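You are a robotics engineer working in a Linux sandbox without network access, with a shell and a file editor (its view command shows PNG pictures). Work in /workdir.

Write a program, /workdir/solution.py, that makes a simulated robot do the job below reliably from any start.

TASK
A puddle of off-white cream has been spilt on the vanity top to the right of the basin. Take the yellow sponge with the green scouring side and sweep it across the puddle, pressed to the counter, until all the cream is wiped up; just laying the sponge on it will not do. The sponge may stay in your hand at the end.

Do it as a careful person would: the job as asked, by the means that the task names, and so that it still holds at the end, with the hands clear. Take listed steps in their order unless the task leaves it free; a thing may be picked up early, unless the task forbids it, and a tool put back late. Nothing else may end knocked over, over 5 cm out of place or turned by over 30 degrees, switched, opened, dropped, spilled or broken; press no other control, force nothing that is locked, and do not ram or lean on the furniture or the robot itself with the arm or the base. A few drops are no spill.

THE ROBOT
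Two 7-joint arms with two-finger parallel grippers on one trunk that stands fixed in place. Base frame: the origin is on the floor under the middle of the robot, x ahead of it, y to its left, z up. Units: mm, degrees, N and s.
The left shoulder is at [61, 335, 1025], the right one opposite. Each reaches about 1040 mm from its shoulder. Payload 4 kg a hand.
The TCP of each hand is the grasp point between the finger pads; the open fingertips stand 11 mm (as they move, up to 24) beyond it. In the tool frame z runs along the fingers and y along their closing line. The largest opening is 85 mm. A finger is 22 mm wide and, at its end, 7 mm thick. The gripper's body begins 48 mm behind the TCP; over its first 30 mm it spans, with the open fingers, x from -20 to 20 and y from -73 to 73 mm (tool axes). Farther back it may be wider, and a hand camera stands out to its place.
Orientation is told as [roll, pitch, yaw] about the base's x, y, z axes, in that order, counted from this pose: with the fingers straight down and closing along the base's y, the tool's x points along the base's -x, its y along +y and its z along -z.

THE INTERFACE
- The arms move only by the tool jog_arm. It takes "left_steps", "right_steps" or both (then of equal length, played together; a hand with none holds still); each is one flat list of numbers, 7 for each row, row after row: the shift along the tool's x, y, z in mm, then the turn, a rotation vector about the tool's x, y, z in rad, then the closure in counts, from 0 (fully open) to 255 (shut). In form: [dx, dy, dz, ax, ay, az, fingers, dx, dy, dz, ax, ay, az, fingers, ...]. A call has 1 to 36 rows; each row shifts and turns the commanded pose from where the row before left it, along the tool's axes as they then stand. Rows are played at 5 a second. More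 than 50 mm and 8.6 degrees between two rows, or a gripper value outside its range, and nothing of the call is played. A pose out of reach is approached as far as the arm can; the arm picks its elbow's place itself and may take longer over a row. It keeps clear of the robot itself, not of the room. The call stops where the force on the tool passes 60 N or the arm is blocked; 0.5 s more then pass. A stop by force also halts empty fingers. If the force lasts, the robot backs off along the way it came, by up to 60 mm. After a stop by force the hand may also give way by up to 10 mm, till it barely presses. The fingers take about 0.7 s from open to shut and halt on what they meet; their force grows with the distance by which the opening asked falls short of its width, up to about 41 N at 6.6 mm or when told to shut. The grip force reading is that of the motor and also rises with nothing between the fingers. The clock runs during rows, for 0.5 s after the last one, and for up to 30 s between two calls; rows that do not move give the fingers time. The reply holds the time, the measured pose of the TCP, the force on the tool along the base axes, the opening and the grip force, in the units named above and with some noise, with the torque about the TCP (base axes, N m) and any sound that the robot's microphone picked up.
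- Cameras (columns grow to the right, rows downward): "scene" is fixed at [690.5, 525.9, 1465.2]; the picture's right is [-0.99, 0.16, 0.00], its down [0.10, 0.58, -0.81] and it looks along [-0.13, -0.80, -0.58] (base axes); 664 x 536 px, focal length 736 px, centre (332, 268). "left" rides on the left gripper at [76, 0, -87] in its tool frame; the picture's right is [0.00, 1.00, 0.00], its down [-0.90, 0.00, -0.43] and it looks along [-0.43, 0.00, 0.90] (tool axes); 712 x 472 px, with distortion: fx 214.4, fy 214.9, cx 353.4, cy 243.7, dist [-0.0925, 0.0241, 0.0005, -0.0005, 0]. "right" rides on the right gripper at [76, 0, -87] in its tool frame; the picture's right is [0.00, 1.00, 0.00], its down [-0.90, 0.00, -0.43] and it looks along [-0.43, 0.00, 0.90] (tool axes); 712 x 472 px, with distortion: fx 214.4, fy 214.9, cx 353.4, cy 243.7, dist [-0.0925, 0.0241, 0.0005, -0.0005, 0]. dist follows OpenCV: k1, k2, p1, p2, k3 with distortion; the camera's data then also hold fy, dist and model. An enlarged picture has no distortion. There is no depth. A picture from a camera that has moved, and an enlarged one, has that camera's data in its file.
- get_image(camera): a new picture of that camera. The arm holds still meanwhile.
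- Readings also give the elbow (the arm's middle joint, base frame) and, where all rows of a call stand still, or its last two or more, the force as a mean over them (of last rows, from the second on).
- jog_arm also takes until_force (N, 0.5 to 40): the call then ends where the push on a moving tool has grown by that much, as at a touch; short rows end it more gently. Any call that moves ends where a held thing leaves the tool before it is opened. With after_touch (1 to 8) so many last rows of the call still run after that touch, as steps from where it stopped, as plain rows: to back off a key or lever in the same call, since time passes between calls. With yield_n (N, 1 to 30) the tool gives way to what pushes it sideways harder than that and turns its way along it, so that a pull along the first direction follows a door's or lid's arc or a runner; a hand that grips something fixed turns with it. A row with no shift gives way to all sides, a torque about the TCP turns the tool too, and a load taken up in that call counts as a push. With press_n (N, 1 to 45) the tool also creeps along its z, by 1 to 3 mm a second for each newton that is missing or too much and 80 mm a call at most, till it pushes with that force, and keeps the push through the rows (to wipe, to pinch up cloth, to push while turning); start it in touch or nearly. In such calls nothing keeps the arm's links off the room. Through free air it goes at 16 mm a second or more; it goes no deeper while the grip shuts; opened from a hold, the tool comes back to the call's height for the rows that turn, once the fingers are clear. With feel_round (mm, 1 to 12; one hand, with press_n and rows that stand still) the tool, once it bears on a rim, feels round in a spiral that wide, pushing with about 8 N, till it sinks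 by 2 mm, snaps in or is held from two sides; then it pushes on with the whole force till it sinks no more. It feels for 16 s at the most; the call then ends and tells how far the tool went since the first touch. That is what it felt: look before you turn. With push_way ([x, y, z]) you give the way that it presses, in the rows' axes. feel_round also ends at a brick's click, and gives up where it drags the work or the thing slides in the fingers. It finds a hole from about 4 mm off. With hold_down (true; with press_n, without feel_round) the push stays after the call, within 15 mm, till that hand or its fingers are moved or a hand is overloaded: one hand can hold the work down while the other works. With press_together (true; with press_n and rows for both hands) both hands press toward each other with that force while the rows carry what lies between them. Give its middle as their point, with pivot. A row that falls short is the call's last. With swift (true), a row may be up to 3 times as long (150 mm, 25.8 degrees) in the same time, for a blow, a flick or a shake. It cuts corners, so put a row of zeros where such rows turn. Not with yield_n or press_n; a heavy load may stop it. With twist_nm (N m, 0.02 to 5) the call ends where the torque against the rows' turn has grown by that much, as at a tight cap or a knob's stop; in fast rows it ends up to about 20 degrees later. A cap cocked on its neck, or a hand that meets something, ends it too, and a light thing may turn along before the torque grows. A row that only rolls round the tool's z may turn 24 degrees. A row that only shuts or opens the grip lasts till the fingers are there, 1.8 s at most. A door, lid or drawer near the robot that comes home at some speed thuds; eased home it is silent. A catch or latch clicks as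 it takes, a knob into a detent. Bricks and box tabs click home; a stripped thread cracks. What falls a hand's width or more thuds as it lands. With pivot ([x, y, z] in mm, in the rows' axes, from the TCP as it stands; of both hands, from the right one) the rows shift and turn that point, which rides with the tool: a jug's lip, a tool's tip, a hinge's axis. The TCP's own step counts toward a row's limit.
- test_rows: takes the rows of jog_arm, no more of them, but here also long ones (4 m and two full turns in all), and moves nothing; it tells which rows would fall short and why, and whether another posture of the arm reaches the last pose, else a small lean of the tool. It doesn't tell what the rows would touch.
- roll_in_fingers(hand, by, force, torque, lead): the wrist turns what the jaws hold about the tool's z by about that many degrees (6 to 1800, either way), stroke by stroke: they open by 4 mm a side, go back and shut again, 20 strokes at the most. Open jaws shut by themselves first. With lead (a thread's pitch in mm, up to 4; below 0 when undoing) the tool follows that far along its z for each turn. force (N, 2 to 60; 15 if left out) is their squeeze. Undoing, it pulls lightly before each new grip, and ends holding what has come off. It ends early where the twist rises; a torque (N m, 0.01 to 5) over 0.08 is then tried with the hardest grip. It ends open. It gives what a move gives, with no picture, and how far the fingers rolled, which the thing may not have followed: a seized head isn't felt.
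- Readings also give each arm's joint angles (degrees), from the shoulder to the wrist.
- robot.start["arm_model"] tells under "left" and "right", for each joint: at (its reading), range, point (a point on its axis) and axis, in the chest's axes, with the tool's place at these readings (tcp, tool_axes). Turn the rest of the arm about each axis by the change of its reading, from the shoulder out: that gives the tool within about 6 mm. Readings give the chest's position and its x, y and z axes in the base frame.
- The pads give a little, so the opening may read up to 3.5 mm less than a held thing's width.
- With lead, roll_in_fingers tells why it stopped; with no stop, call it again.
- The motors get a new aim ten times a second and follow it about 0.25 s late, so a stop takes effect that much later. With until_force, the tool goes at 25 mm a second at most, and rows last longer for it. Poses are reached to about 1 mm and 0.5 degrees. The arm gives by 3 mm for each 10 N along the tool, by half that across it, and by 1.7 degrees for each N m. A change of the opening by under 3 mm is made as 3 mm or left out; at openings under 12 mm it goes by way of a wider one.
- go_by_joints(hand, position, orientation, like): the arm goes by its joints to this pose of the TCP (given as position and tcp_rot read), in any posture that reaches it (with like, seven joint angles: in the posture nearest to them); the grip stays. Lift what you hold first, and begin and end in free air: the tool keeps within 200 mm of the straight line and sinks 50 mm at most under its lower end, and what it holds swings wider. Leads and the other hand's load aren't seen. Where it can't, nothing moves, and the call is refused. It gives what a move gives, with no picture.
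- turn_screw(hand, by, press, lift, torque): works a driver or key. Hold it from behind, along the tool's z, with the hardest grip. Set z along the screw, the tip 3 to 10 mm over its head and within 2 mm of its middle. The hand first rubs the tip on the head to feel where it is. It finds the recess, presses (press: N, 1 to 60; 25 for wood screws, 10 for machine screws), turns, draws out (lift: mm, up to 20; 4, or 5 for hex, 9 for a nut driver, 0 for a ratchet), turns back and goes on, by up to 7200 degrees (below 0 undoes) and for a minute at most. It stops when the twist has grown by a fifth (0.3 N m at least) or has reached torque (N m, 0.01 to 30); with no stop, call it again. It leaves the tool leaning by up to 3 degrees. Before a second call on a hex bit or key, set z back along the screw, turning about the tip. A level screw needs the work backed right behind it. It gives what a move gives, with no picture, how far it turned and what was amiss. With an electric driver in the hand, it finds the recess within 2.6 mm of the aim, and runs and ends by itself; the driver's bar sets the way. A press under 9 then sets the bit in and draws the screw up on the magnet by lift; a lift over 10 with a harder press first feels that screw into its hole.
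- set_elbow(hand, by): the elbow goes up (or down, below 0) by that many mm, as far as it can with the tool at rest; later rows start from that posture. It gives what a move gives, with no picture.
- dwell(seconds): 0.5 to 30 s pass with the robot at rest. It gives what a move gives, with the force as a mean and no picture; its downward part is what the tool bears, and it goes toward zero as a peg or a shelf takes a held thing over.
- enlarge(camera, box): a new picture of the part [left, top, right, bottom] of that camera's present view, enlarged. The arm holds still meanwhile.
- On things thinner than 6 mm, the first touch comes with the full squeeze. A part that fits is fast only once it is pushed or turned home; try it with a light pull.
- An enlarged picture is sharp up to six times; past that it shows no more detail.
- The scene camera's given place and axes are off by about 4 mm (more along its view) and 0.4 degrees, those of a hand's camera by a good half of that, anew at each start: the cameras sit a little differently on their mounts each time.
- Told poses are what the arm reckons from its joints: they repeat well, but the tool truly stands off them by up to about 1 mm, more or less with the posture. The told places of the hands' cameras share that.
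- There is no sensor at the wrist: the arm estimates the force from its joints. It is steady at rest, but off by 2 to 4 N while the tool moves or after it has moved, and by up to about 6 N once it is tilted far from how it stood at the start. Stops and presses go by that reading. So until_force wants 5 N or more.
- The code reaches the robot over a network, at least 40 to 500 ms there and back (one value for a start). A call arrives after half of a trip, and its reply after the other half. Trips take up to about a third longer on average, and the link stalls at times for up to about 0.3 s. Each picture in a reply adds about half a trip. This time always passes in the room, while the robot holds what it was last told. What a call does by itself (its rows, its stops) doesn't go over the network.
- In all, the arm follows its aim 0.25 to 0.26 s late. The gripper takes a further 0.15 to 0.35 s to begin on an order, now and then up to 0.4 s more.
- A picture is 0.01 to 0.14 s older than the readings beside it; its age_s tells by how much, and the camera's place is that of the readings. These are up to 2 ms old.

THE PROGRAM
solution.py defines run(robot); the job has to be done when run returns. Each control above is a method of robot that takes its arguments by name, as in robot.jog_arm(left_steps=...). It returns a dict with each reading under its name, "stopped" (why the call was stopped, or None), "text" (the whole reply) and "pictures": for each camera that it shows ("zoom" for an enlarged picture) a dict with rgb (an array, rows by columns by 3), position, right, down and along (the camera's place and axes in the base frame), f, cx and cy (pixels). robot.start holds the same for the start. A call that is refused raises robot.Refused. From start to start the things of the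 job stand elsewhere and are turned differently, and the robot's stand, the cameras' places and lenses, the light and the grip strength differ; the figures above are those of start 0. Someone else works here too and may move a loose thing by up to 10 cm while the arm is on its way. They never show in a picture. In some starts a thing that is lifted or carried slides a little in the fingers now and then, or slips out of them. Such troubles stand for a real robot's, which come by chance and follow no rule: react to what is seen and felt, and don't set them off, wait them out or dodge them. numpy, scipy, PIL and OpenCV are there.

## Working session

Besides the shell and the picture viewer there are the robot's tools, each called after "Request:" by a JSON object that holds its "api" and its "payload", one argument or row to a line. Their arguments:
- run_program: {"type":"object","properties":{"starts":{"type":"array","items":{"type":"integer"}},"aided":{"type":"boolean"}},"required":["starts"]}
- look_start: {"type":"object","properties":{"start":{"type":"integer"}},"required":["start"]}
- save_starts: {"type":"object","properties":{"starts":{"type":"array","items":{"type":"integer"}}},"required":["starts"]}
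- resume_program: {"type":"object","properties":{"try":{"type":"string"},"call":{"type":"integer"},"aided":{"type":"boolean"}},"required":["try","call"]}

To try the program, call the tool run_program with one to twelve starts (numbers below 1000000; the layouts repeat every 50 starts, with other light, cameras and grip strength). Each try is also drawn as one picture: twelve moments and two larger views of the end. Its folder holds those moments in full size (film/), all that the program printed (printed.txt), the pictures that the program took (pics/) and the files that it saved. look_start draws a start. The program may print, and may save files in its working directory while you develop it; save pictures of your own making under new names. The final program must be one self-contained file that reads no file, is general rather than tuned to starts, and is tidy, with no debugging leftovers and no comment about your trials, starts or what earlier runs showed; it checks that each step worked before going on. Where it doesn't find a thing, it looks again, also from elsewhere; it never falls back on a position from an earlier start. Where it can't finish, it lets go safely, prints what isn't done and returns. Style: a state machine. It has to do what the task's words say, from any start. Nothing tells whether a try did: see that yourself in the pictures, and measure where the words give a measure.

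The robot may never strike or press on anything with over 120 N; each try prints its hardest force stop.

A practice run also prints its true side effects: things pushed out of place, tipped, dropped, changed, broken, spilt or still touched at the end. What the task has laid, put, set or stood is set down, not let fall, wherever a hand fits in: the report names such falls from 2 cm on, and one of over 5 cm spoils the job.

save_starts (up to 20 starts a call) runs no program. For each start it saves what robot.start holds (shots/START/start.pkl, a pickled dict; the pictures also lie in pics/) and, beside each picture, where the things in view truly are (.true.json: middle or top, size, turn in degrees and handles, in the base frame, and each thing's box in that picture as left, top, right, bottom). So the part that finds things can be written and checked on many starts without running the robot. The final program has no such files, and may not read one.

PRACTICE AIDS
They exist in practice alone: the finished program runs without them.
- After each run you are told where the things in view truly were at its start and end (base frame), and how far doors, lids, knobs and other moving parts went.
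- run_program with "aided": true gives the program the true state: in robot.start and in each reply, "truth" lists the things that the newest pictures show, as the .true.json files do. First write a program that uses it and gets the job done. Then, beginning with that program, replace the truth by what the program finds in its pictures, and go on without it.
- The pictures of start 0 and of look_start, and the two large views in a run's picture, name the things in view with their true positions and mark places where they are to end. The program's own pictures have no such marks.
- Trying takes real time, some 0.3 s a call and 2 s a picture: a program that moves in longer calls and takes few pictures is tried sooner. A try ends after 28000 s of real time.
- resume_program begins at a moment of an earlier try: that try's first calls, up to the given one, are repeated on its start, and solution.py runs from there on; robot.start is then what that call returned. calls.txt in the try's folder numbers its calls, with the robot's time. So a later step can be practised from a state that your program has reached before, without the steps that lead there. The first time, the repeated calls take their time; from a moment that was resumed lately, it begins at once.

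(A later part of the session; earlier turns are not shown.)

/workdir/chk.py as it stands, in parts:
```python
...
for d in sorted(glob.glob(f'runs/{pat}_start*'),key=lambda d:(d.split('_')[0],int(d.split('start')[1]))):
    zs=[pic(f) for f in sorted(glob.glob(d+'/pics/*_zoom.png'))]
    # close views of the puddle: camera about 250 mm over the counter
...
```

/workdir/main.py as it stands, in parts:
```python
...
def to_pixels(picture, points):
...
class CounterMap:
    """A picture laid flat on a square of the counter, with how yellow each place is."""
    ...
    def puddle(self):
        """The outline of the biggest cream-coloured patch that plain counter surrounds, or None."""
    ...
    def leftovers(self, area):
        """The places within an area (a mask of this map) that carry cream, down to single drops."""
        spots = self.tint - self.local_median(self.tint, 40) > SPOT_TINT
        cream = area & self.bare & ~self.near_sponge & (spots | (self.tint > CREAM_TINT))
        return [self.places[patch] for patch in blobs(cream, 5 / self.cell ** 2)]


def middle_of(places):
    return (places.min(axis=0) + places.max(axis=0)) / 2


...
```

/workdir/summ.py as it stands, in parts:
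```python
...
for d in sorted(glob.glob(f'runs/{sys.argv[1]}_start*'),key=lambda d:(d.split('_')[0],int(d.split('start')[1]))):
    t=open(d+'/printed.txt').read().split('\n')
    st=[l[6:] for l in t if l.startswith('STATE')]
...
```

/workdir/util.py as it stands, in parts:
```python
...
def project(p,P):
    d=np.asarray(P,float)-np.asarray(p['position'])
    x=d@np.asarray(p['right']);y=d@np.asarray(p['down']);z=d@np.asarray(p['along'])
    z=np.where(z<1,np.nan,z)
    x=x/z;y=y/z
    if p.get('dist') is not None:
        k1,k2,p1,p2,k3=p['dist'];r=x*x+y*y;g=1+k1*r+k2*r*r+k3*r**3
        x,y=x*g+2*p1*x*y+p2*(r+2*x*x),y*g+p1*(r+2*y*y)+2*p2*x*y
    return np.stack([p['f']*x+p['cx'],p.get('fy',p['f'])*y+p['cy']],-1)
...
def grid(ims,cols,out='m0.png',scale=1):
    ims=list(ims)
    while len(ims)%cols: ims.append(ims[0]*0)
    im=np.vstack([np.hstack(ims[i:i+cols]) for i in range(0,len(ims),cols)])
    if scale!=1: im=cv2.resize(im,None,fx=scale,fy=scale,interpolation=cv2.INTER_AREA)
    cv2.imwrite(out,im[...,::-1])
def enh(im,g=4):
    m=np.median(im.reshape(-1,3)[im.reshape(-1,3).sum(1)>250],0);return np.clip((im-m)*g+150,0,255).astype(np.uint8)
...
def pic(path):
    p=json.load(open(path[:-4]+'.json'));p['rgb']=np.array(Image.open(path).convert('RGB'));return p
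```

View /workdir/m0.png

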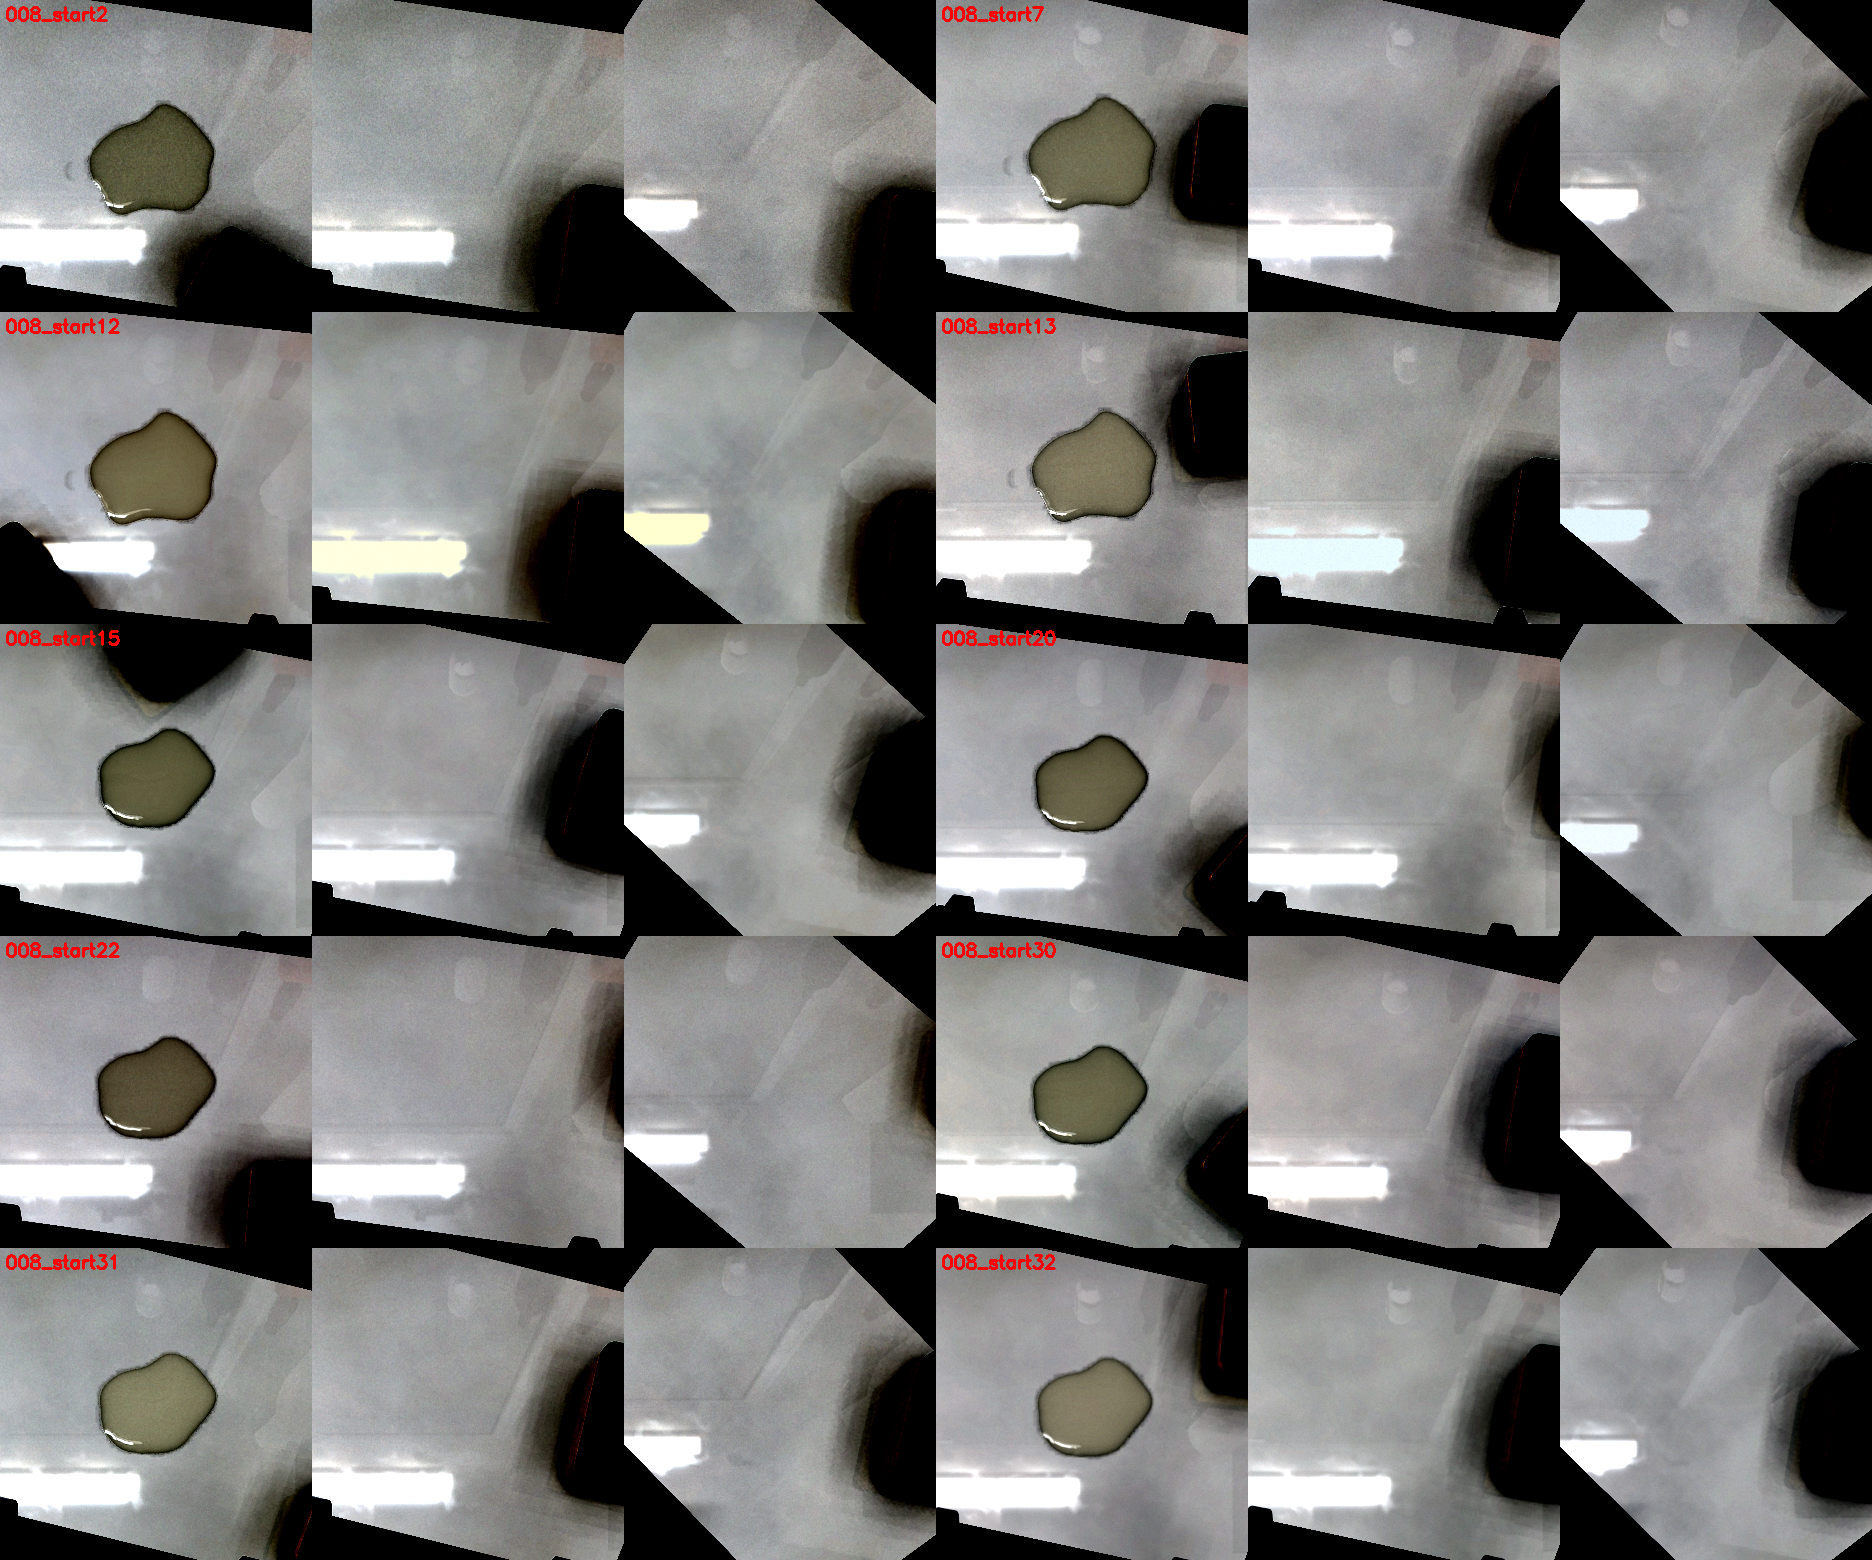

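```bash
cd /workdir; cat > t5.py <<'EOF'
import sys; from util import *
import importlib, main as M
def views(d):
    zs=[(f,pic(f)) for f in sorted(glob.glob(d+'/pics/*_zoom.png'))]
    return [(f,z) for f,z in zs if 1105<z['position'][2]<1160 and z['along'][2]<-0.95]
if __name__=='__main__':
  ims=[]
  for s in sys.argv[2:]:
    d=f'runs/{sys.argv[1]}_start{s}'; zs=views(d)
    z=zs[0][1];c=np.array(z['position'][:2])+130*np.array(z['along'][:2])/np.hypot(*z['along'][:2])
    cz=float(re.findall(r'counter ([\d.]+)',open(d+'/printed.txt').read())[2])
    pud=M.CounterMap(z,c,cz,130.,.7).puddle(); mid=M.middle_of(pud); rad=np.linalg.norm(pud-mid,axis=1).max()+45
    for f,p in zs[1:3]:
        m=M.CounterMap(p,mid,cz,130.,.7)
        left=m.leftovers(np.linalg.norm(m.places-mid,axis=-1)<rad)
        print(f,[(len(l),l.min(0).round(),l.max(0).round()) for l in left])
        a=enh(top(p,cz,mid[0]-130,mid[0]+130,mid[1]-130,mid[1]+130,.7)[:370,:370],4).copy()
        t=np.clip(m.tint[::-1,::-1][:370,:370]*2500+128,0,255).astype(np.uint8);t=np.dstack([t]*3)
        for l in left:
            q=((mid+130-l)/.7).astype(int).clip(0,369);t[q[:,0],q[:,1]]=(255,0,0)
        cv2.putText(a,f[5:],(5,20),0,.5,(255,0,0),1);ims+= [a,t]
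  grid(ims,4)
EOF
python3 t5.py 008 2 12 13 20 22
```

```text
runs/008_start2/pics/045_zoom.png [(2628, array([699.,  99.]), array([723., 167.]))]
runs/008_start2/pics/048_zoom.png [(881, array([727., 154.]), array([748., 181.]))]
runs/008_start12/pics/050_zoom.png [(3143, array([646., 144.]), array([674., 220.]))]
runs/008_start12/pics/054_zoom.png [(1172, array([673., 200.]), array([695., 233.]))]
runs/008_start13/pics/057_zoom.png []
runs/008_start13/pics/060_zoom.png [(66, array([797., 165.]), array([800., 181.]))]
runs/008_start20/pics/056_zoom.png []
runs/008_start20/pics/059_zoom.png [(26, array([864.,  16.]), array([870.,  20.]))]
runs/008_start22/pics/047_zoom.png []
runs/008_start22/pics/050_zoom.png [(12, array([843.,  22.]), array([845.,  24.])), (45, array([866.,  17.]), array([873.,  22.]))]
```

View /workdir/m0.png

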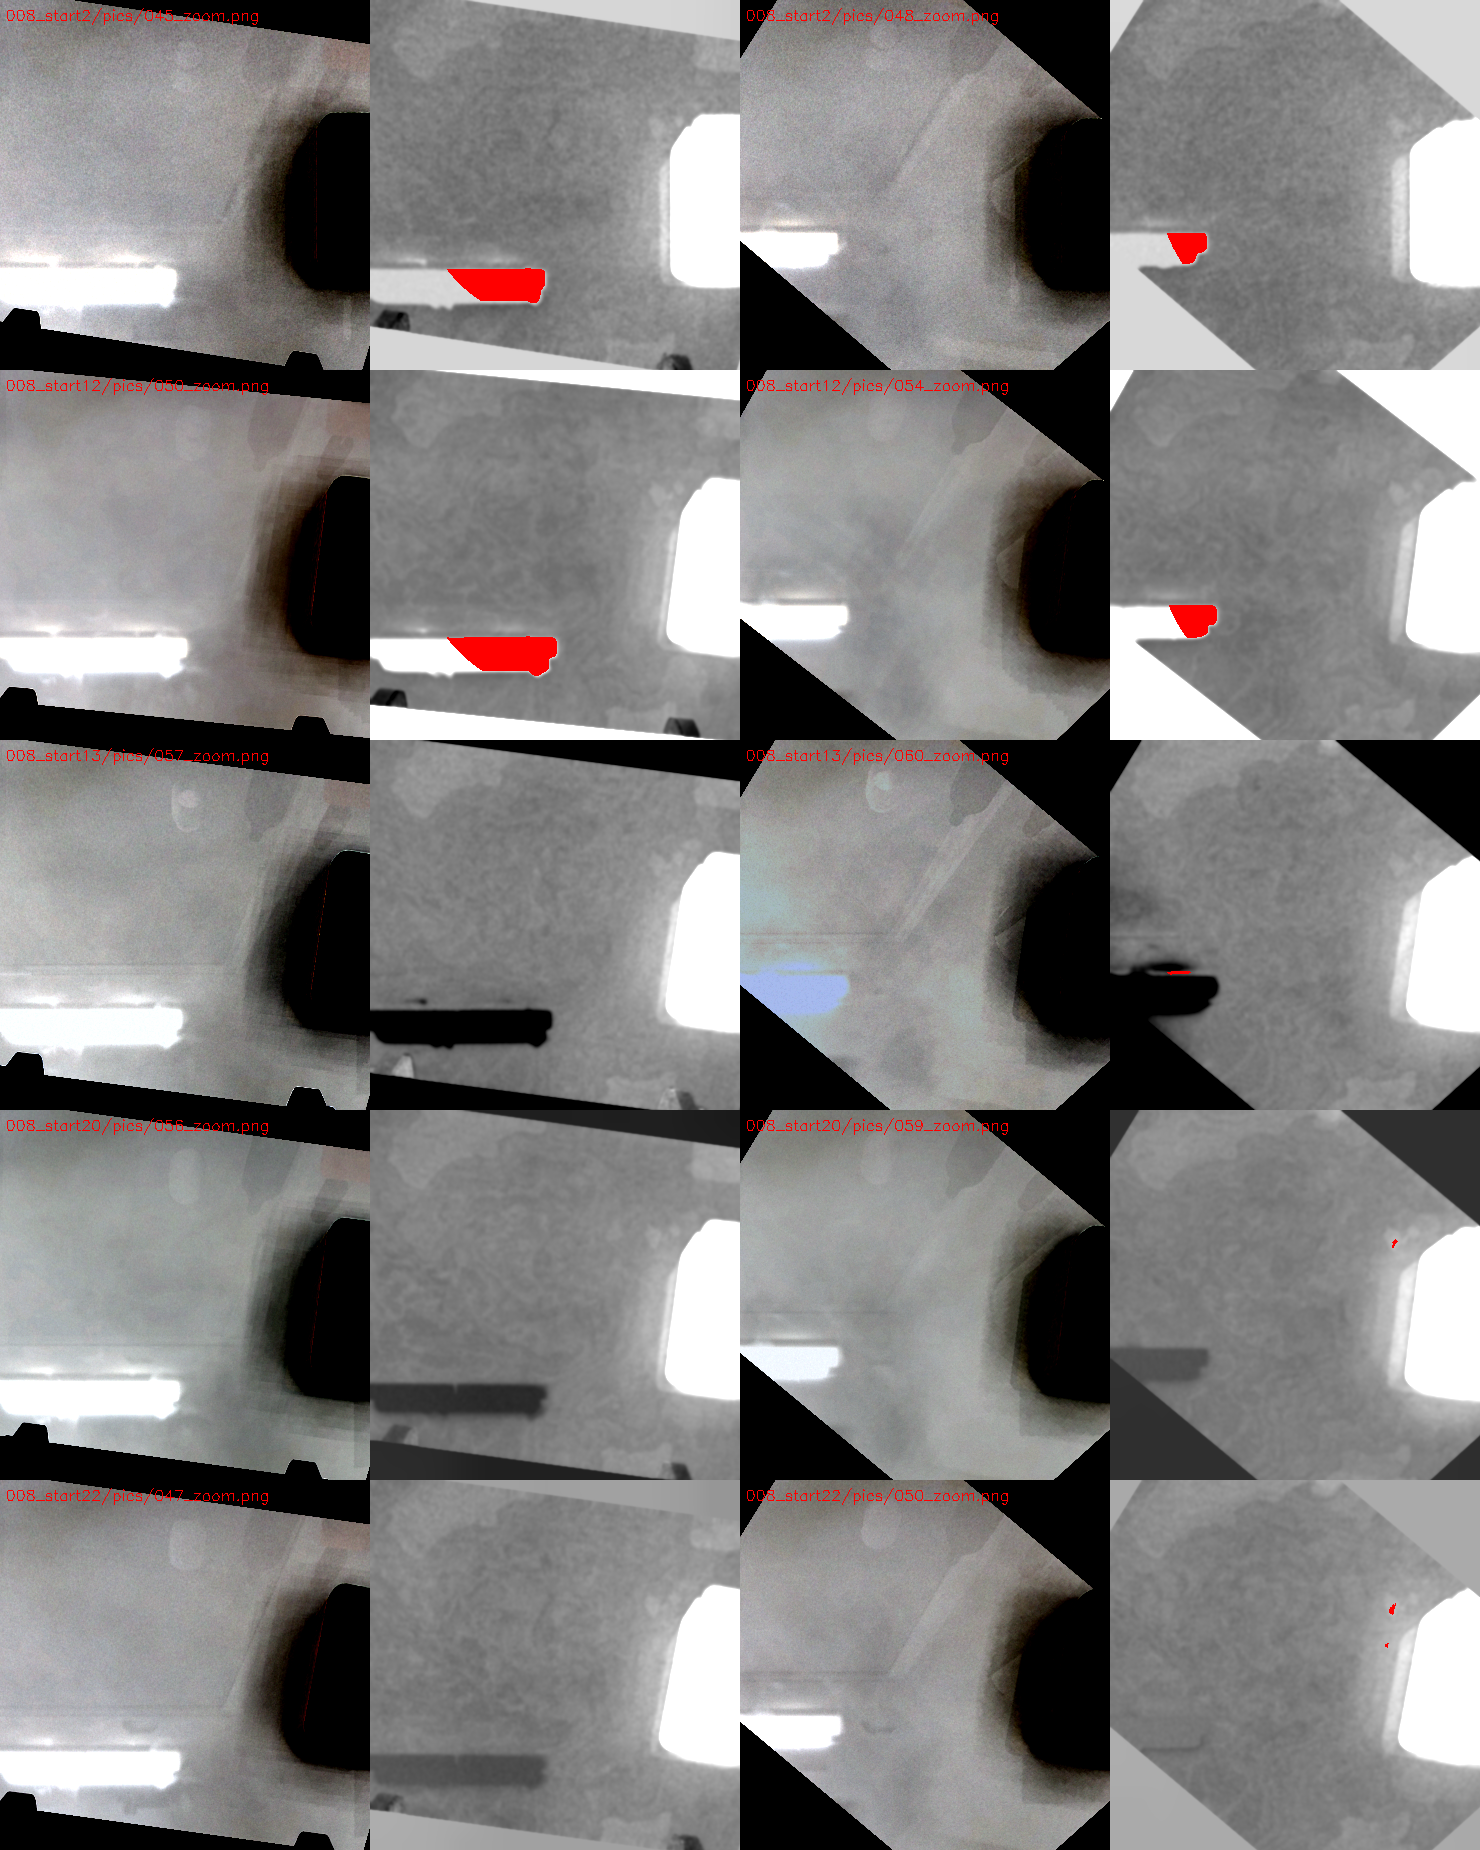

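```bash
cd /workdir; cat > t6.py <<'EOF'
from util import *
ims=[]
for f,c in (('runs/008_start22/pics/047_zoom.png',None),('runs/008_start22/pics/050_zoom.png',None),('runs/008_start2/pics/009_zoom.png',None),('runs/008_start12/pics/009_zoom.png',None)):
    p=pic(f);print(p['rgb'].shape,p['f'],p['position'])
    im=p['rgb'];o=np.zeros((520,712,3),np.uint8);e=enh(im,3);o[:im.shape[0],:im.shape[1]]=e[:520,:712];ims.append(o)
grid(ims,2)
EOF
python3 t6.py; grep -n "STATE\|->" runs/008_start22/printed.txt | head -20; sed -n '/STATE wipe/,/STATE inspect/p' runs/008_start22/printed.txt | head -26 | cut -c1-170
```

```text
(475, 712, 3) 614.6 [701.5, 105.3, 1136.6]
(475, 712, 3) 614.6 [730.7, 169.5, 1137.2]
(475, 712, 3) 610.9 [654.9, 109.7, 1131.3]
(475, 712, 3) 606.6 [602.8, 157.9, 1133.7]
1:STATE make_room
4:  -> None counter None grasp None cream None
5:STATE locate_sponge
6:  -> (array([727. , -22.5]), np.float64(918.9), np.float64(85.0)) counter 887.9 grasp None cream None
7:STATE locate_cream
9:  -> (array([727. , -22.5]), np.float64(918.9), np.float64(85.0)) counter 887.9 grasp None cream (array([790.1,  42.2]), array([867.8, 132.5]))
10:STATE approach
12:  -> (array([729.1, -20.9]), np.float64(917.7), np.float64(85.0)) counter 886.7 grasp (-89, 45) cream (array([790.1,  42.2]), array([867.8, 132.5]))
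13:STATE take_sponge
18:  -> (array([729.1, -20.9]), np.float64(917.7), np.float64(85.0)) counter 886.7 grasp (-89, 45) cream (array([790.1,  42.2]), array([867.8, 132.5]))
19:STATE wipe
39:  -> (array([729.1, -20.9]), np.float64(917.7), np.float64(85.0)) counter 886.7 grasp (-89, 45) cream (array([790.1,  42.2]), array([867.8, 132.5]))
40:STATE inspect
43:  -> (array([729.1, -20.9]), np.float64(917.7), np.float64(85.0)) counter 886.7 grasp (-89, 45) cream (array([842.5,  16.9]), array([874. ,  24.6]))
44:STATE locate_sponge
46:  -> (array([810.8, -23.9]), np.float64(919.4), np.float64(-10.8)) counter 886.7 grasp (-89, 45) cream (array([842.5,  16.9]), array([874. ,  24.6]))
47:STATE approach
49:  -> (array([813.7, -25.2]), np.float64(917.3), np.float64(-10.7)) counter 886.3 grasp (-11, 45) cream (array([842.5,  16.9]), array([874. ,  24.6]))
50:STATE take_sponge
55:  -> (array([813.7, -25.2]), np.float64(917.3), np.float64(-10.7)) counter 886.3 grasp (-11, 45) cream (array([842.5,  16.9]), array([874. ,  24.6]))
STATE wipe
   l t26.3 n17 aim[815.   -3.2 938.4] at[815.2, -4.0, 938.4] [0.1, 45.0, 171.1] F[-4.1, 1.3, -3.6] op34.8 ff3.2 j[ 40.  53.  25.  63.  -9.  24. -16.]  
   l t27.4 n3 aim[815.   -3.2 928.4] at[814.7, -3.4, 929.3] [0.1, 45.0, 171.0] F[-2.7, 1.2, -1.4] op34.8 ff3.7 j[ 40.  53.  25.  64.  -9.  22. -16.]  
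   l t28.4 n2 aim[815.   -3.2 916.4] at[815.3, -3.9, 922.6] [0.2, 45.4, 171.1] F[-4.4, 1.2, 4.3] op35.1 ff4.7 j[ 40.  54.  25.  65.  -9.  21. -16.]  
   l t29.2 n1 aim[815.   -3.2 914.1] at[815.6, -3.6, 921.3] [0.3, 45.5, 171.1] F[-4.2, 1.4, 5.4] op35.1 ff5.5 j[ 40.  54.  25.  65.  -9.  21. -16.]  
   l t30.0 n1 aim[815.   -3.2 912.1] at[815.4, -4.0, 920.0] [0.3, 45.6, 171.1] F[-4.5, 1.6, 6.4] op35.5 ff5.8 j[ 40.  54.  25.  65.  -9.  20. -16.]  
   l t30.8 n1 aim[815.   -3.2 910.1] at[816.0, -3.9, 919.0] [0.3, 45.6, 171.1] F[-5.5, 1.2, 6.8] op35.5 ff5.5 j[ 40.  54.  25.  65.  -9.  20. -16.]  
   l t35.2 n19 aim[843.7 179.6 910.1] at[844.5, 172.7, 919.0] [0.8, 45.7, 171.2] F[-3.5, -5.7, 4.8] op35.5 ff6.4 j[14. 48.  4. 74. -7. 12.  3.]  
   l t36.4 n3 aim[865.6 176.1 910.1] at[864.9, 173.2, 918.5] [0.4, 45.4, 171.1] F[-8.4, -1.2, 3.7] op35.5 ff6.7 j[14. 51.  5. 69. -7. 15.  2.]  
   l t37.1 n1 aim[865.6 176.1 907.2] at[865.8, 172.9, 917.0] [0.4, 45.6, 171.1] F[-9.3, -1.8, 6.4] op35.5 ff7.1 j[14. 51.  5. 69. -7. 15.  2.]  
   l t37.9 n1 aim[865.6 176.1 905.2] at[865.9, 173.0, 916.0] [0.4, 45.7, 171.1] F[-9.5, -1.9, 7.6] op35.5 ff7.4 j[14. 51.  5. 69. -7. 14.  3.]  
   l t42.3 n19 aim[836.8  -6.6 905.2] at[840.4, -0.7, 916.0] [-0.5, 45.9, 171.0] F[-1.4, 5.0, 5.4] op35.5 ff6.2 j[ 38.  57.  24.  59.  -7.  23. -18.]  
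   l t44.1 n6 aim[793.1   0.2 905.2] at[798.8, 0.8, 916.5] [0.3, 46.4, 171.2] F[2.1, 2.0, 6.4] op35.5 ff6.3 j[ 42.  52.  25.  71.  -7.  16. -19.]  
   l t44.9 n1 aim[793.1   0.2 903.2] at[798.7, 0.5, 916.0] [0.3, 46.4, 171.2] F[1.7, 1.6, 7.0] op35.5 ff6.5 j[ 42.  52.  25.  71.  -7.  16. -19.]  
   l t49.3 n19 aim[821.9 183.  903.2] at[822.8, 174.9, 914.6] [0.9, 46.0, 171.1] F[-2.9, -6.0, 5.9] op35.5 ff8.1 j[13. 46.  3. 80. -3.  8. -1.]  
   l t50.5 n3 aim[843.7 179.6 903.2] at[843.1, 174.9, 913.9] [0.6, 45.6, 171.1] F[-7.1, -1.8, 7.0] op35.9 ff8.0 j[13. 48.  3. 75. -3. 11. -1.]  
   l t55.5 n22 aim[811.1 -27.9 903.2] at[815.2, -21.8, 914.9] [-0.4, 45.9, 171.0] F[-2.9, 6.5, 8.6] op35.5 ff6.7 j[ 42.  56.  26.  63.  -5.  22. -22.]  
   l t56.9 n4 aim[811.1 -27.9 922.4] at[812.6, -26.2, 925.2] [-0.1, 45.3, 171.0] F[-3.1, 3.4, -1.9] op35.1 ff3.6 j[ 42.  55.  25.  62.  -5.  24. -22.]  
   l t58.9 n4 aim[811.1 -27.9 922.4] at[811.2, -27.6, 922.6] [-0.3, 45.3, 171.1] F[-3.9, -1.5, -4.6] op84.7 ff0.0 j[ 42.  55.  26.  62.  -5.  24. -22.]  
   l t60.6 n6 aim[793.6 -25.2 985.1] at[793.4, -25.1, 984.4] [-0.3, 45.2, 171.0] F[-3.6, 0.7, -4.5] op84.7 ff0.1 j[ 44.  49.  27.  62.  -5.  29. -21.]  
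  -> (array([729.1, -20.9]), np.float64(917.7), np.float64(85.0)) counter 886.7 grasp (-89, 45) cream (array([790.1,  42.2]), array([867.8, 132.5]))
STATE inspect
STATE wipe
   l t78.6 n2 aim[850.6 -28.  938. ] at[851.3, -28.1, 937.1] [0.1, 44.7, 171.2] F[-1.9, -0.3, -4.6] op35.1 ff3.6 j[ 32.  58.   8.  48.  16.  33. -32.]  
   l t80.0 n3 aim[850.6 -28.  928. ] at[851.1, -28.5, 928.4] [0.1, 44.9, 171.2] F[-4.4, 1.4, -0.2] op35.1 ff4.1 j[ 32.  59.   8.  49.  16.  31. -32.]  
   l t81.0 n2 aim[850.6 -28.  916. ] at[851.2, -28.8, 922.0] [0.2, 45.3, 171.3] F[-5.1, -0.2, 2.6] op35.5 ff5.6 j[ 33.  59.   9.  50.  16.  30. -33.]  
```

View /workdir/m0.png

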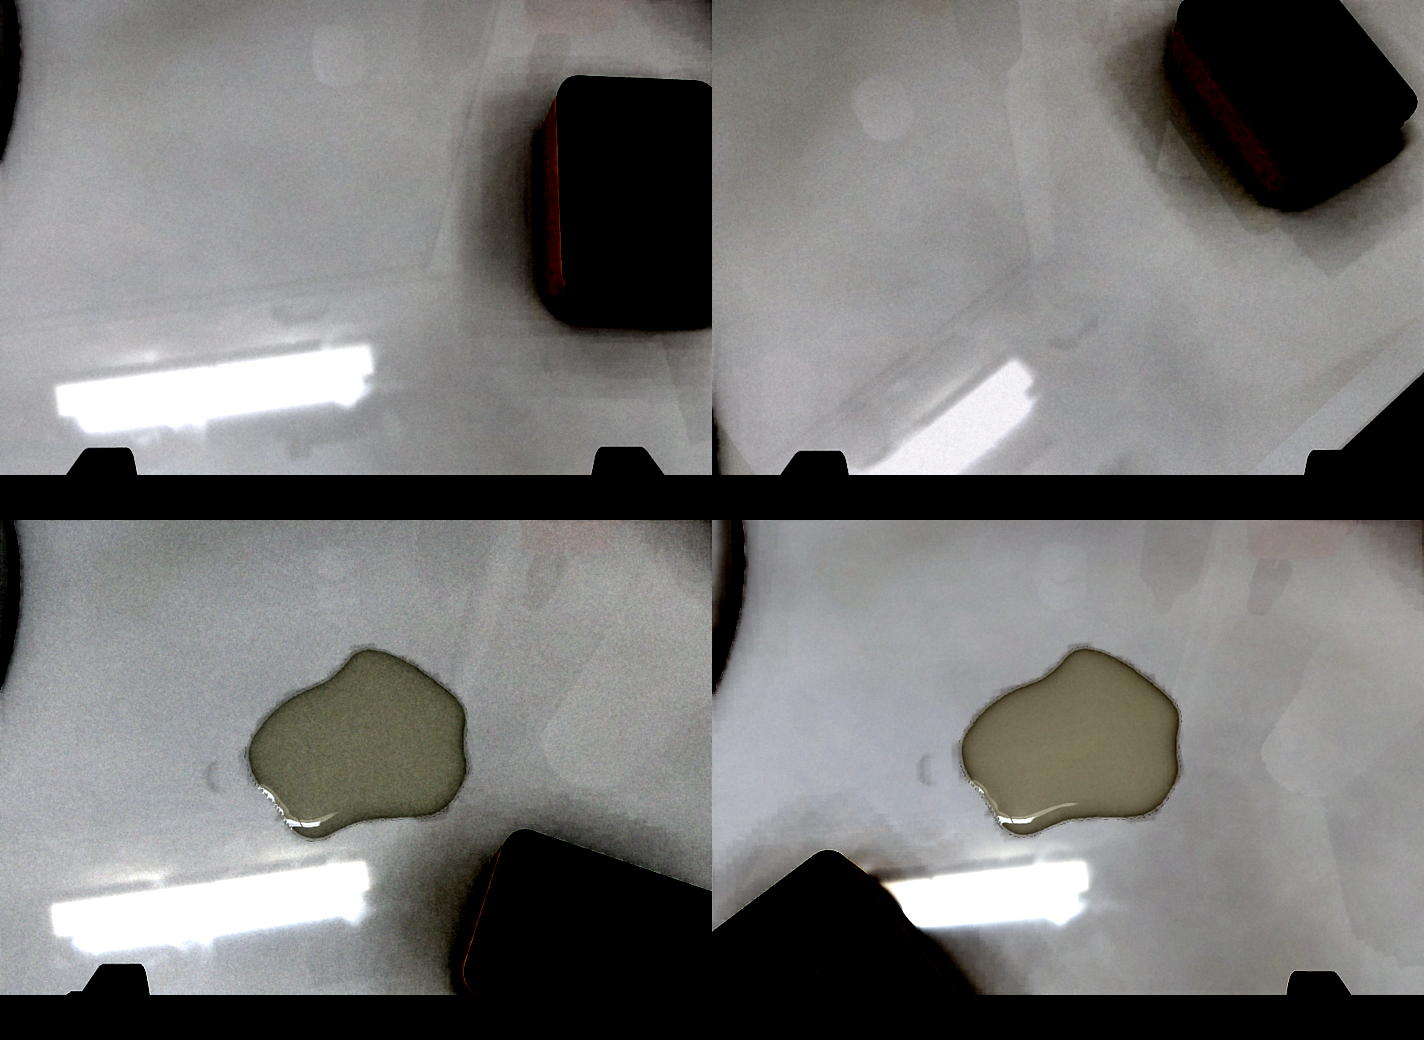

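```bash
cd /workdir; cat > t7.py <<'EOF'
from t5 import *
for d in sorted(glob.glob('runs/00[78]_start*')):
    zs=views(d)
    z=zs[0][1];c=np.array(z['position'][:2])+130*np.array(z['along'][:2])/np.hypot(*z['along'][:2])
    cz=880.
    out=[]
    for name,p,hs,cell in (('close',z,130.,.7),('look',pic(d+'/pics/004_left.png'),400.,2.),('scene',pic(d+'/pics/000_scene.png'),400.,2.)):
        m=M.CounterMap(p,c,cz,hs,cell)
        r=np.linalg.norm(m.places-c,axis=-1)
        inner=r<22; ring=(r>60)&(r<75)&m.bare&~m.near_sponge
        px=M.to_pixels(p,np.append(c+[30,70],cz)).astype(int)
        out.append(f"{name}: L {np.median(m.light[inner])/np.median(m.light[ring]):.3f} T {np.median(m.tint[inner]):.3f} maxL {m.light[r<130].max():.2f} ctr {p['rgb'][px[1]-2:px[1]+3,px[0]-2:px[0]+3].mean((0,1)).round()}")
    print(d[5:],' | '.join(out))
    print('     ',[ (np.percentile(p['rgb'].max(2),[50,90]).tolist()) for f,p in zs[1:3]])
EOF
python3 t7.py; cat t4.py
```

```text
007_start0 close: L 0.944 T 0.046 maxL 1.56 ctr [157. 158. 153.] | look: L 0.932 T 0.047 maxL 1.02 ctr [241. 243. 236.] | scene: L 0.910 T 0.045 maxL 1.05 ctr [nan nan nan]
      [[152.0, 162.0], [158.0, 164.0]]
007_start14 close: L 0.916 T 0.046 maxL 1.38 ctr [186. 180. 175.] | look: L 0.920 T 0.040 maxL 1.03 ctr [240. 234. 227.] | scene: L 0.898 T 0.042 maxL 1.03 ctr [195. 199. 203.]
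      [[190.0, 203.0], [178.0, 185.0]]
008_start12 close: L 0.917 T 0.041 maxL 1.25 ctr [191. 208. 220.] | look: L 0.925 T 0.010 maxL 1.04 ctr [234. 253. 255.] | scene: L 0.927 T 0.037 maxL 1.03 ctr [220. 236. 250.]
      [[225.0, 240.0], [226.0, 233.0]]
008_start13 close: L 0.940 T 0.045 maxL 1.28 ctr [204. 200. 189.] | look: L 0.908 T 0.054 maxL 1.03 ctr [250. 245. 234.] | scene: L 0.899 T 0.047 maxL 1.04 ctr [232. 229. 219.]
      [[228.0, 243.0], [251.0, 255.0]]
008_start15 close: L 0.909 T 0.049 maxL 1.21 ctr [215. 210. 204.] | look: L 0.944 T 0.043 maxL 1.01 ctr [250. 245. 240.] | scene: L 0.905 T 0.056 maxL 1.13 ctr [218. 215. 208.]
      [[205.0, 218.0], [219.0, 223.0]]
008_start2 close: L 0.892 T 0.041 maxL 1.34 ctr [187. 190. 196.] | look: L 0.925 T 0.041 maxL 1.03 ctr [230. 233. 240.] | scene: L 0.911 T 0.042 maxL 1.02 ctr [211. 216. 220.]
      [[225.0, 242.0], [221.0, 228.0]]
008_start20 close: L 0.913 T 0.045 maxL 1.21 ctr [213. 210. 204.] | look: L 0.927 T 0.044 maxL 1.02 ctr [235. 233. 228.] | scene: L 0.903 T 0.054 maxL 1.06 ctr [224. 226. 227.]
      [[209.0, 221.0], [211.0, 215.0]]
008_start22 close: L 0.888 T 0.046 maxL 1.24 ctr [186. 194. 193.] | look: L 0.919 T 0.048 maxL 1.03 ctr [219. 227. 228.] | scene: L 0.888 T 0.055 maxL 1.06 ctr [233. 237. 232.]
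      [[199.0, 212.0], [223.0, 228.0]]
008_start30 close: L 0.907 T 0.052 maxL 1.31 ctr [207. 196. 181.] | look: L 0.896 T 0.052 maxL 1.03 ctr [230. 219. 202.] | scene: L 0.919 T 0.052 maxL 1.13 ctr [nan nan nan]
      [[207.0, 222.0], [190.0, 195.0]]
008_start31 close: L 0.952 T 0.043 maxL 1.36 ctr [186. 187. 189.] | look: L 0.904 T 0.045 maxL 1.17 ctr [211. 212. 213.] | scene: L 0.910 T 0.044 maxL 1.11 ctr [nan nan nan]
      [[186.0, 200.0], [202.0, 208.0]]
008_start32 close: L 0.943 T 0.048 maxL 1.33 ctr [180. 175. 168.] | look: L 0.907 T 0.054 maxL 1.02 ctr [228. 224. 215.] | scene: L 0.899 T 0.047 maxL 1.11 ctr [226. 224. 219.]
      [[196.0, 208.0], [200.0, 205.0]]
008_start7 close: L 0.908 T 0.044 maxL 1.35 ctr [190. 188. 185.] | look: L 0.922 T 0.047 maxL 1.03 ctr [234. 230. 226.] | scene: L 0.925 T 0.039 maxL 1.13 ctr [183. 200. 200.]
      [[214.0, 229.0], [203.0, 210.0]]
from util import *; import main as S, time
np.set_printoptions(precision=1,suppress=True)
for i in range(35):
    p=load(i)['pictures']['scene'];s=S.find_sponge(p);t=time.time()
    h=S.CounterMap(p,s.middle,880,400.,2.).puddle()
    print(i,s.middle-truth(i)['sponge']['centre'][:2],round(s.top),None if h is None else (S.middle_of(h),np.ptp(h,axis=0)),round(time.time()-t,2))
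for r,n in (('003_start0','survey'),('003_start0','survey_zoom'),('006_start14','survey')):
    p=pickle.load(open(f'runs/{r}/{n}.pkl','rb'));s=S.find_sponge(p);h=S.CounterMap(p,s.middle,880,400.,2.).puddle();print(s,S.middle_of(h),np.ptp(h,axis=0))/workdir/t7.py:12: RuntimeWarning: Mean of empty slice.
  out.append(f"{name}: L {np.median(m.light[inner])/np.median(m.light[ring]):.3f} T {np.median(m.tint[inner]):.3f} maxL {m.light[r<130].max():.2f} ctr {p['rgb'][px[1]-2:px[1]+3,px[0]-2:px[0]+3].mean((0,1)).round()}")
numpy/_core/_methods.py:136: RuntimeWarning: invalid value encountered in divide
  ret = um.true_divide(
```

```bash
cd /workdir; head -42 runs/008_start2/printed.txt | cut -c1-175; head -c 1500 runs/008_start2/calls.txt; ls runs/008_start2 runs/008_start2/film
```

```text
STATE make_room
   r t1.8 n6 aim[ 378.8 -335.2 1159.7] at[378.8, -335.2, 1159.7] [0.0, 0.1, -20.1] F[-0.5, 0.7, -0.4] op85.2 ff0.1 j[-34.   2. -34.  84.   1.  94. 160.]  
   l t7.8 n26 aim[ 508.4   65.  1119.7] at[509.0, 65.3, 1120.3] [0.0, 40.0, 168.1] F[-1.1, -1.2, 1.0] op85.2 ff0.0 j[ 24.   6. -19. 100.  32.  42. -48.]  
  -> None counter None grasp None cream None
STATE locate_sponge
  -> (array([669.9,  14.7]), np.float64(912.2), np.float64(61.3)) counter 881.2 grasp None cream None
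STATE locate_cream
   l t10.5 n7 aim[ 652.4  109.5 1016.2] at[653.7, 109.1, 1016.6] [0.4, 40.0, 171.5] F[-1.5, -2.0, 0.5] op85.2 ff0.1 j[ 18.  24. -11.  96.  37.  26. -46.]  
  -> (array([669.9,  14.7]), np.float64(912.2), np.float64(61.3)) counter 881.2 grasp None cream (array([738.4,  42.3]), array([823.1, 139.6]))
STATE approach
   l t13.5 n9 aim[635.  -27.4 977.9] at[635.9, -27.6, 978.6] [-0.2, 50.0, -130.8] F[1.7, 0.0, 0.4] op85.2 ff0.0 j[ 58.  62.  22.  36.  30.  89. -98.]  
  -> (array([670.3,  14.7]), np.float64(912.0), np.float64(61.4)) counter 881.0 grasp (49, 50) cream (array([738.4,  42.3]), array([823.1, 139.6]))
STATE take_sponge
   l t15.7 n5 aim[667.9  10.3 943.9] at[668.8, 10.1, 943.9] [-0.2, 50.0, -130.7] F[0.9, 0.3, 1.3] op85.2 ff0.0 j[ 55.  63.  22.  43.  31.  81. -99.]  
   l t17.4 n5 aim[667.9  10.3 915.9] at[668.4, 10.2, 916.4] [-0.2, 50.1, -130.8] F[0.9, -1.1, 0.7] op85.2 ff0.1 j[  55.   64.   22.   45.   31.   78. -101.]  
   l t20.4 n4 aim[667.9  10.3 915.9] at[668.1, 8.8, 919.5] [0.4, 50.1, -130.4] F[0.4, -3.1, 4.7] op35.6 ff6.2 j[  55.   64.   22.   45.   31.   78. -102.]  
   l t21.7 n3 aim[667.9  10.3 931.9] at[668.0, 9.9, 931.8] [0.1, 50.0, -130.6] F[1.0, 0.3, 0.2] op35.3 ff4.5 j[  55.   63.   22.   44.   31.   79. -100.]  
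  -> (array([670.3,  14.7]), np.float64(912.0), np.float64(61.4)) counter 881.0 grasp (49, 50) cream (array([738.4,  42.3]), array([823.1, 139.6]))
STATE wipe
   l t25.4 n12 aim[760.1  -2.5 931.9] at[760.6, -2.4, 931.5] [0.3, 49.9, 171.1] F[-1.7, -2.6, 0.7] op35.3 ff4.2 j[ 40.  46.  14.  82.  53.  11. -74.]  
   l t26.7 n3 aim[760.1  -2.5 921.9] at[761.0, -2.7, 923.2] [0.3, 50.1, 171.1] F[-1.2, -2.5, 2.9] op35.3 ff5.6 j[ 41.  47.  16.  82.  53.  10. -75.]  
   l t27.7 n2 aim[760.1  -2.5 909.9] at[761.2, -3.1, 917.2] [0.5, 50.5, 171.2] F[-1.4, -2.9, 9.1] op35.6 ff7.5 j[ 43.  48.  19.  83.  53.   8. -77.]  
   l t28.6 n1 aim[760.1  -2.5 907.9] at[761.8, -3.4, 916.1] [0.6, 50.5, 171.2] F[-2.3, -2.5, 8.6] op35.6 ff7.3 j[ 43.  48.  20.  83.  53.   7. -77.]  
   l t29.4 n1 aim[760.1  -2.5 905.6] at[761.6, -3.4, 914.7] [0.7, 50.6, 171.3] F[-2.5, -3.2, 10.1] op35.6 ff7.5 j[ 43.  48.  20.  83.  53.   7. -78.]  
   l t30.2 n1 aim[760.1  -2.5 903.6] at[761.7, -3.8, 913.6] [0.7, 50.7, 171.3] F[-1.4, -2.4, 11.1] op36.0 ff8.2 j[ 44.  48.  21.  83.  53.   6. -78.]  
   l t34.9 n20 aim[791.1 186.4 903.6] at[791.4, 178.3, 912.4] [1.5, 50.8, 171.4] F[-3.8, -7.0, 10.3] op36.0 ff8.4 j[ 29.  45.  28.  93.  62. -16. -76.]  
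   l t36.3 n4 aim[817.1 182.1 903.6] at[815.3, 179.6, 911.9] [0.7, 50.4, 171.1] F[-7.7, -2.4, 11.3] op36.0 ff9.3 j[ 23.  46.  20.  87.  71. -10. -82.]  
   l t40.9 n20 aim[786.1  -6.8 903.6] at[790.1, -0.7, 912.8] [-0.3, 50.7, 171.1] F[0.1, 4.0, 10.6] op36.0 ff8.2 j[ 35.  50.   8.  77.  64.  14. -82.]  
   l t43.0 n7 aim[734.1   1.8 903.6] at[738.7, 2.3, 912.8] [0.6, 50.9, 171.4] F[4.7, -2.7, 10.6] op36.0 ff8.1 j[ 49.  47.  27.  88.  67.   3. -96.]  
   l t43.8 n1 aim[734.1   1.8 901.6] at[739.2, 2.2, 912.1] [0.6, 50.9, 171.5] F[4.2, -2.5, 11.0] op36.0 ff7.6 j[ 49.  47.  27.  88.  67.   3. -96.]  
   l t48.4 n20 aim[765.1 190.6 901.6] at[765.6, 182.3, 911.2] [1.5, 51.0, 171.2] F[-1.8, -9.0, 13.1] op36.0 ff9.0 j[ 42.  49.  50. 100.  61. -29. -85.]  
   l t49.9 n4 aim[791.1 186.4 901.6] at[790.0, 184.3, 910.3] [0.8, 50.6, 171.1] F[-8.2, -3.9, 12.0] op36.3 ff9.3 j[ 40.  51.  48.  94.  67. -27. -91.]  
   l t54.9 n22 aim[756.  -27.2 901.6] at[759.6, -18.8, 911.3] [-0.6, 51.0, 170.9] F[0.4, 2.9, 10.7] op36.0 ff8.9 j[  62.   58.   54.   82.  106.  -16. -149.]  
   l t56.2 n3 aim[756.  -27.2 915.9] at[757.7, -23.0, 918.5] [-0.3, 50.4, 170.8] F[-0.8, -1.1, 3.0] op35.6 ff6.4 j[  62.   58.   56.   81.  107.  -18. -152.]  
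   l t59.3 n4 aim[756.  -27.2 915.9] at[758.1, -21.9, 919.9] [-0.8, 50.6, 170.5] F[-2.6, -3.3, 1.0] op84.9 ff0.0 j[  63.   58.   56.   81.  107.  -18. -152.]  
   l t61.8 n6 aim[737.1 -24.1 977. ] at[737.2, -22.3, 977.3] [0.2, 50.1, 170.9] F[-0.8, -1.7, 0.7] op84.9 ff0.1 j[  67.   54.   64.   82.  113.  -25. -157.]  
  -> (array([670.3,  14.7]), np.float64(912.0), np.float64(61.4)) counter 881.0 grasp (49, 50) cream (array([738.4,  42.3]), array([823.1, 139.6]))
STATE inspect
   l t63.7 n6 aim[ 652.2  110.6 1016. ] at[651.8, 111.8, 1016.6] [0.5, 40.1, 171.4] F[-1.0, -1.8, 0.1] op84.9 ff0.1 j[  68.   36.   69.   99.  122.  -34. -147.]  
   l t65.9 n5 aim[ 682.1  175.7 1016. ] at[681.6, 177.3, 1017.0] [-0.1, 40.0, 139.3] F[-2.3, -2.1, 1.7] op84.9 ff0.0 j[  26.   30.   36.   91.  117.  -49. -100.]  
  -> (array([670.3,  14.7]), np.float64(912.0), np.float64(61.4)) counter 881.0 grasp (49, 50) cream (array([699. ,  98.9]), array([748. , 180.1]))
STATE locate_sponge
1 1.8 s jog_arm
2 7.8 s jog_arm
3 7.9 s get_image
4 8.1 s enlarge
5 8.4 s get_image
6 10.5 s jog_arm
7 10.7 s get_image
8 10.9 s enlarge
9 13.5 s jog_arm
10 13.7 s get_image
11 13.9 s enlarge
12 15.7 s jog_arm
13 17.4 s jog_arm
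14 17.5 s get_image
15 20.4 s jog_arm
16 21.7 s jog_arm
17 25.4 s jog_arm
18 26.7 s jog_arm
19 27.7 s jog_arm
20 28.6 s jog_arm
21 29.4 s jog_arm
22 30.2 s jog_arm
23 34.9 s jog_arm
24 36.3 s jog_arm
25 40.9 s jog_arm
26 43.0 s jog_arm
27 43.8 s jog_arm
28 48.4 s jog_arm
29 49.9 s jog_arm
30 54.9 s jog_arm
31 56.2 s jog_arm
32 59.3 s jog_arm
33 61.8 s jog_arm
34 63.7 s jog_arm
35 63.8 s get_image
36 64.0 s enlarge
37 65.9 s jog_arm
38 66.1 s get_image
39 66.3 s enlarge
40 69.0 s jog_arm
41 69.1 s get_image
42 69.3 s enlarge
43 71.9 s jog_arm
44 72.1 s get_image
45 72.3 s enlarge
46 74.0 s jog_arm
47 75.8 s jog_arm
48 76.0 s get_image
49 78.3 s jog_arm
50 79.5 s jog_arm
51 81.0 s jog_arm
52 82.2 s jog_arm
53 83.2 s jog_arm
54 84.8 s jog_arm
55 85.7 s jog_arm
56 90.9 s jog_arm
57 92.0 s jog_arm
58 97.2 s jog_arm
59 98.5 s jog_arm
60 99.3 s jog_arm
61 104.5 s jog_arm
62 105.6 s jog_arm
63 111.4 s jog_arm
64 112.7 s jog_arm
65 115.3 s jog_arm
66 117.3 s jog_arm
67 119.0 s jog_arm
68 119.1 s get_image
69 119.3 s enlarge
70 121.2 s jog_arm
71 121.3 s get_image
72 121.5 s enlarge
73 124.0 s jog_arm
74 124.2 s get_image
75 124.4 s enlarge
76 126.9 s jog_arm
77 127.0 s get_image
78 127.3 s enlarge
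79 128.8 s jog_arm
80 130.6 s jog_arm
81 130.7 s get_image
82 13runs/008_start2:
calls.txt
film
film.png
pics
printed.txt
solution.py

runs/008_start2/film:
00_0s.png
01_25s.png
02_48s.png
03_74s.png
04_97s.png
05_119s.png
06_153s.png
07_184s.png
08_236s.png
09_295s.png
10_351s.png
11_416s.png
```

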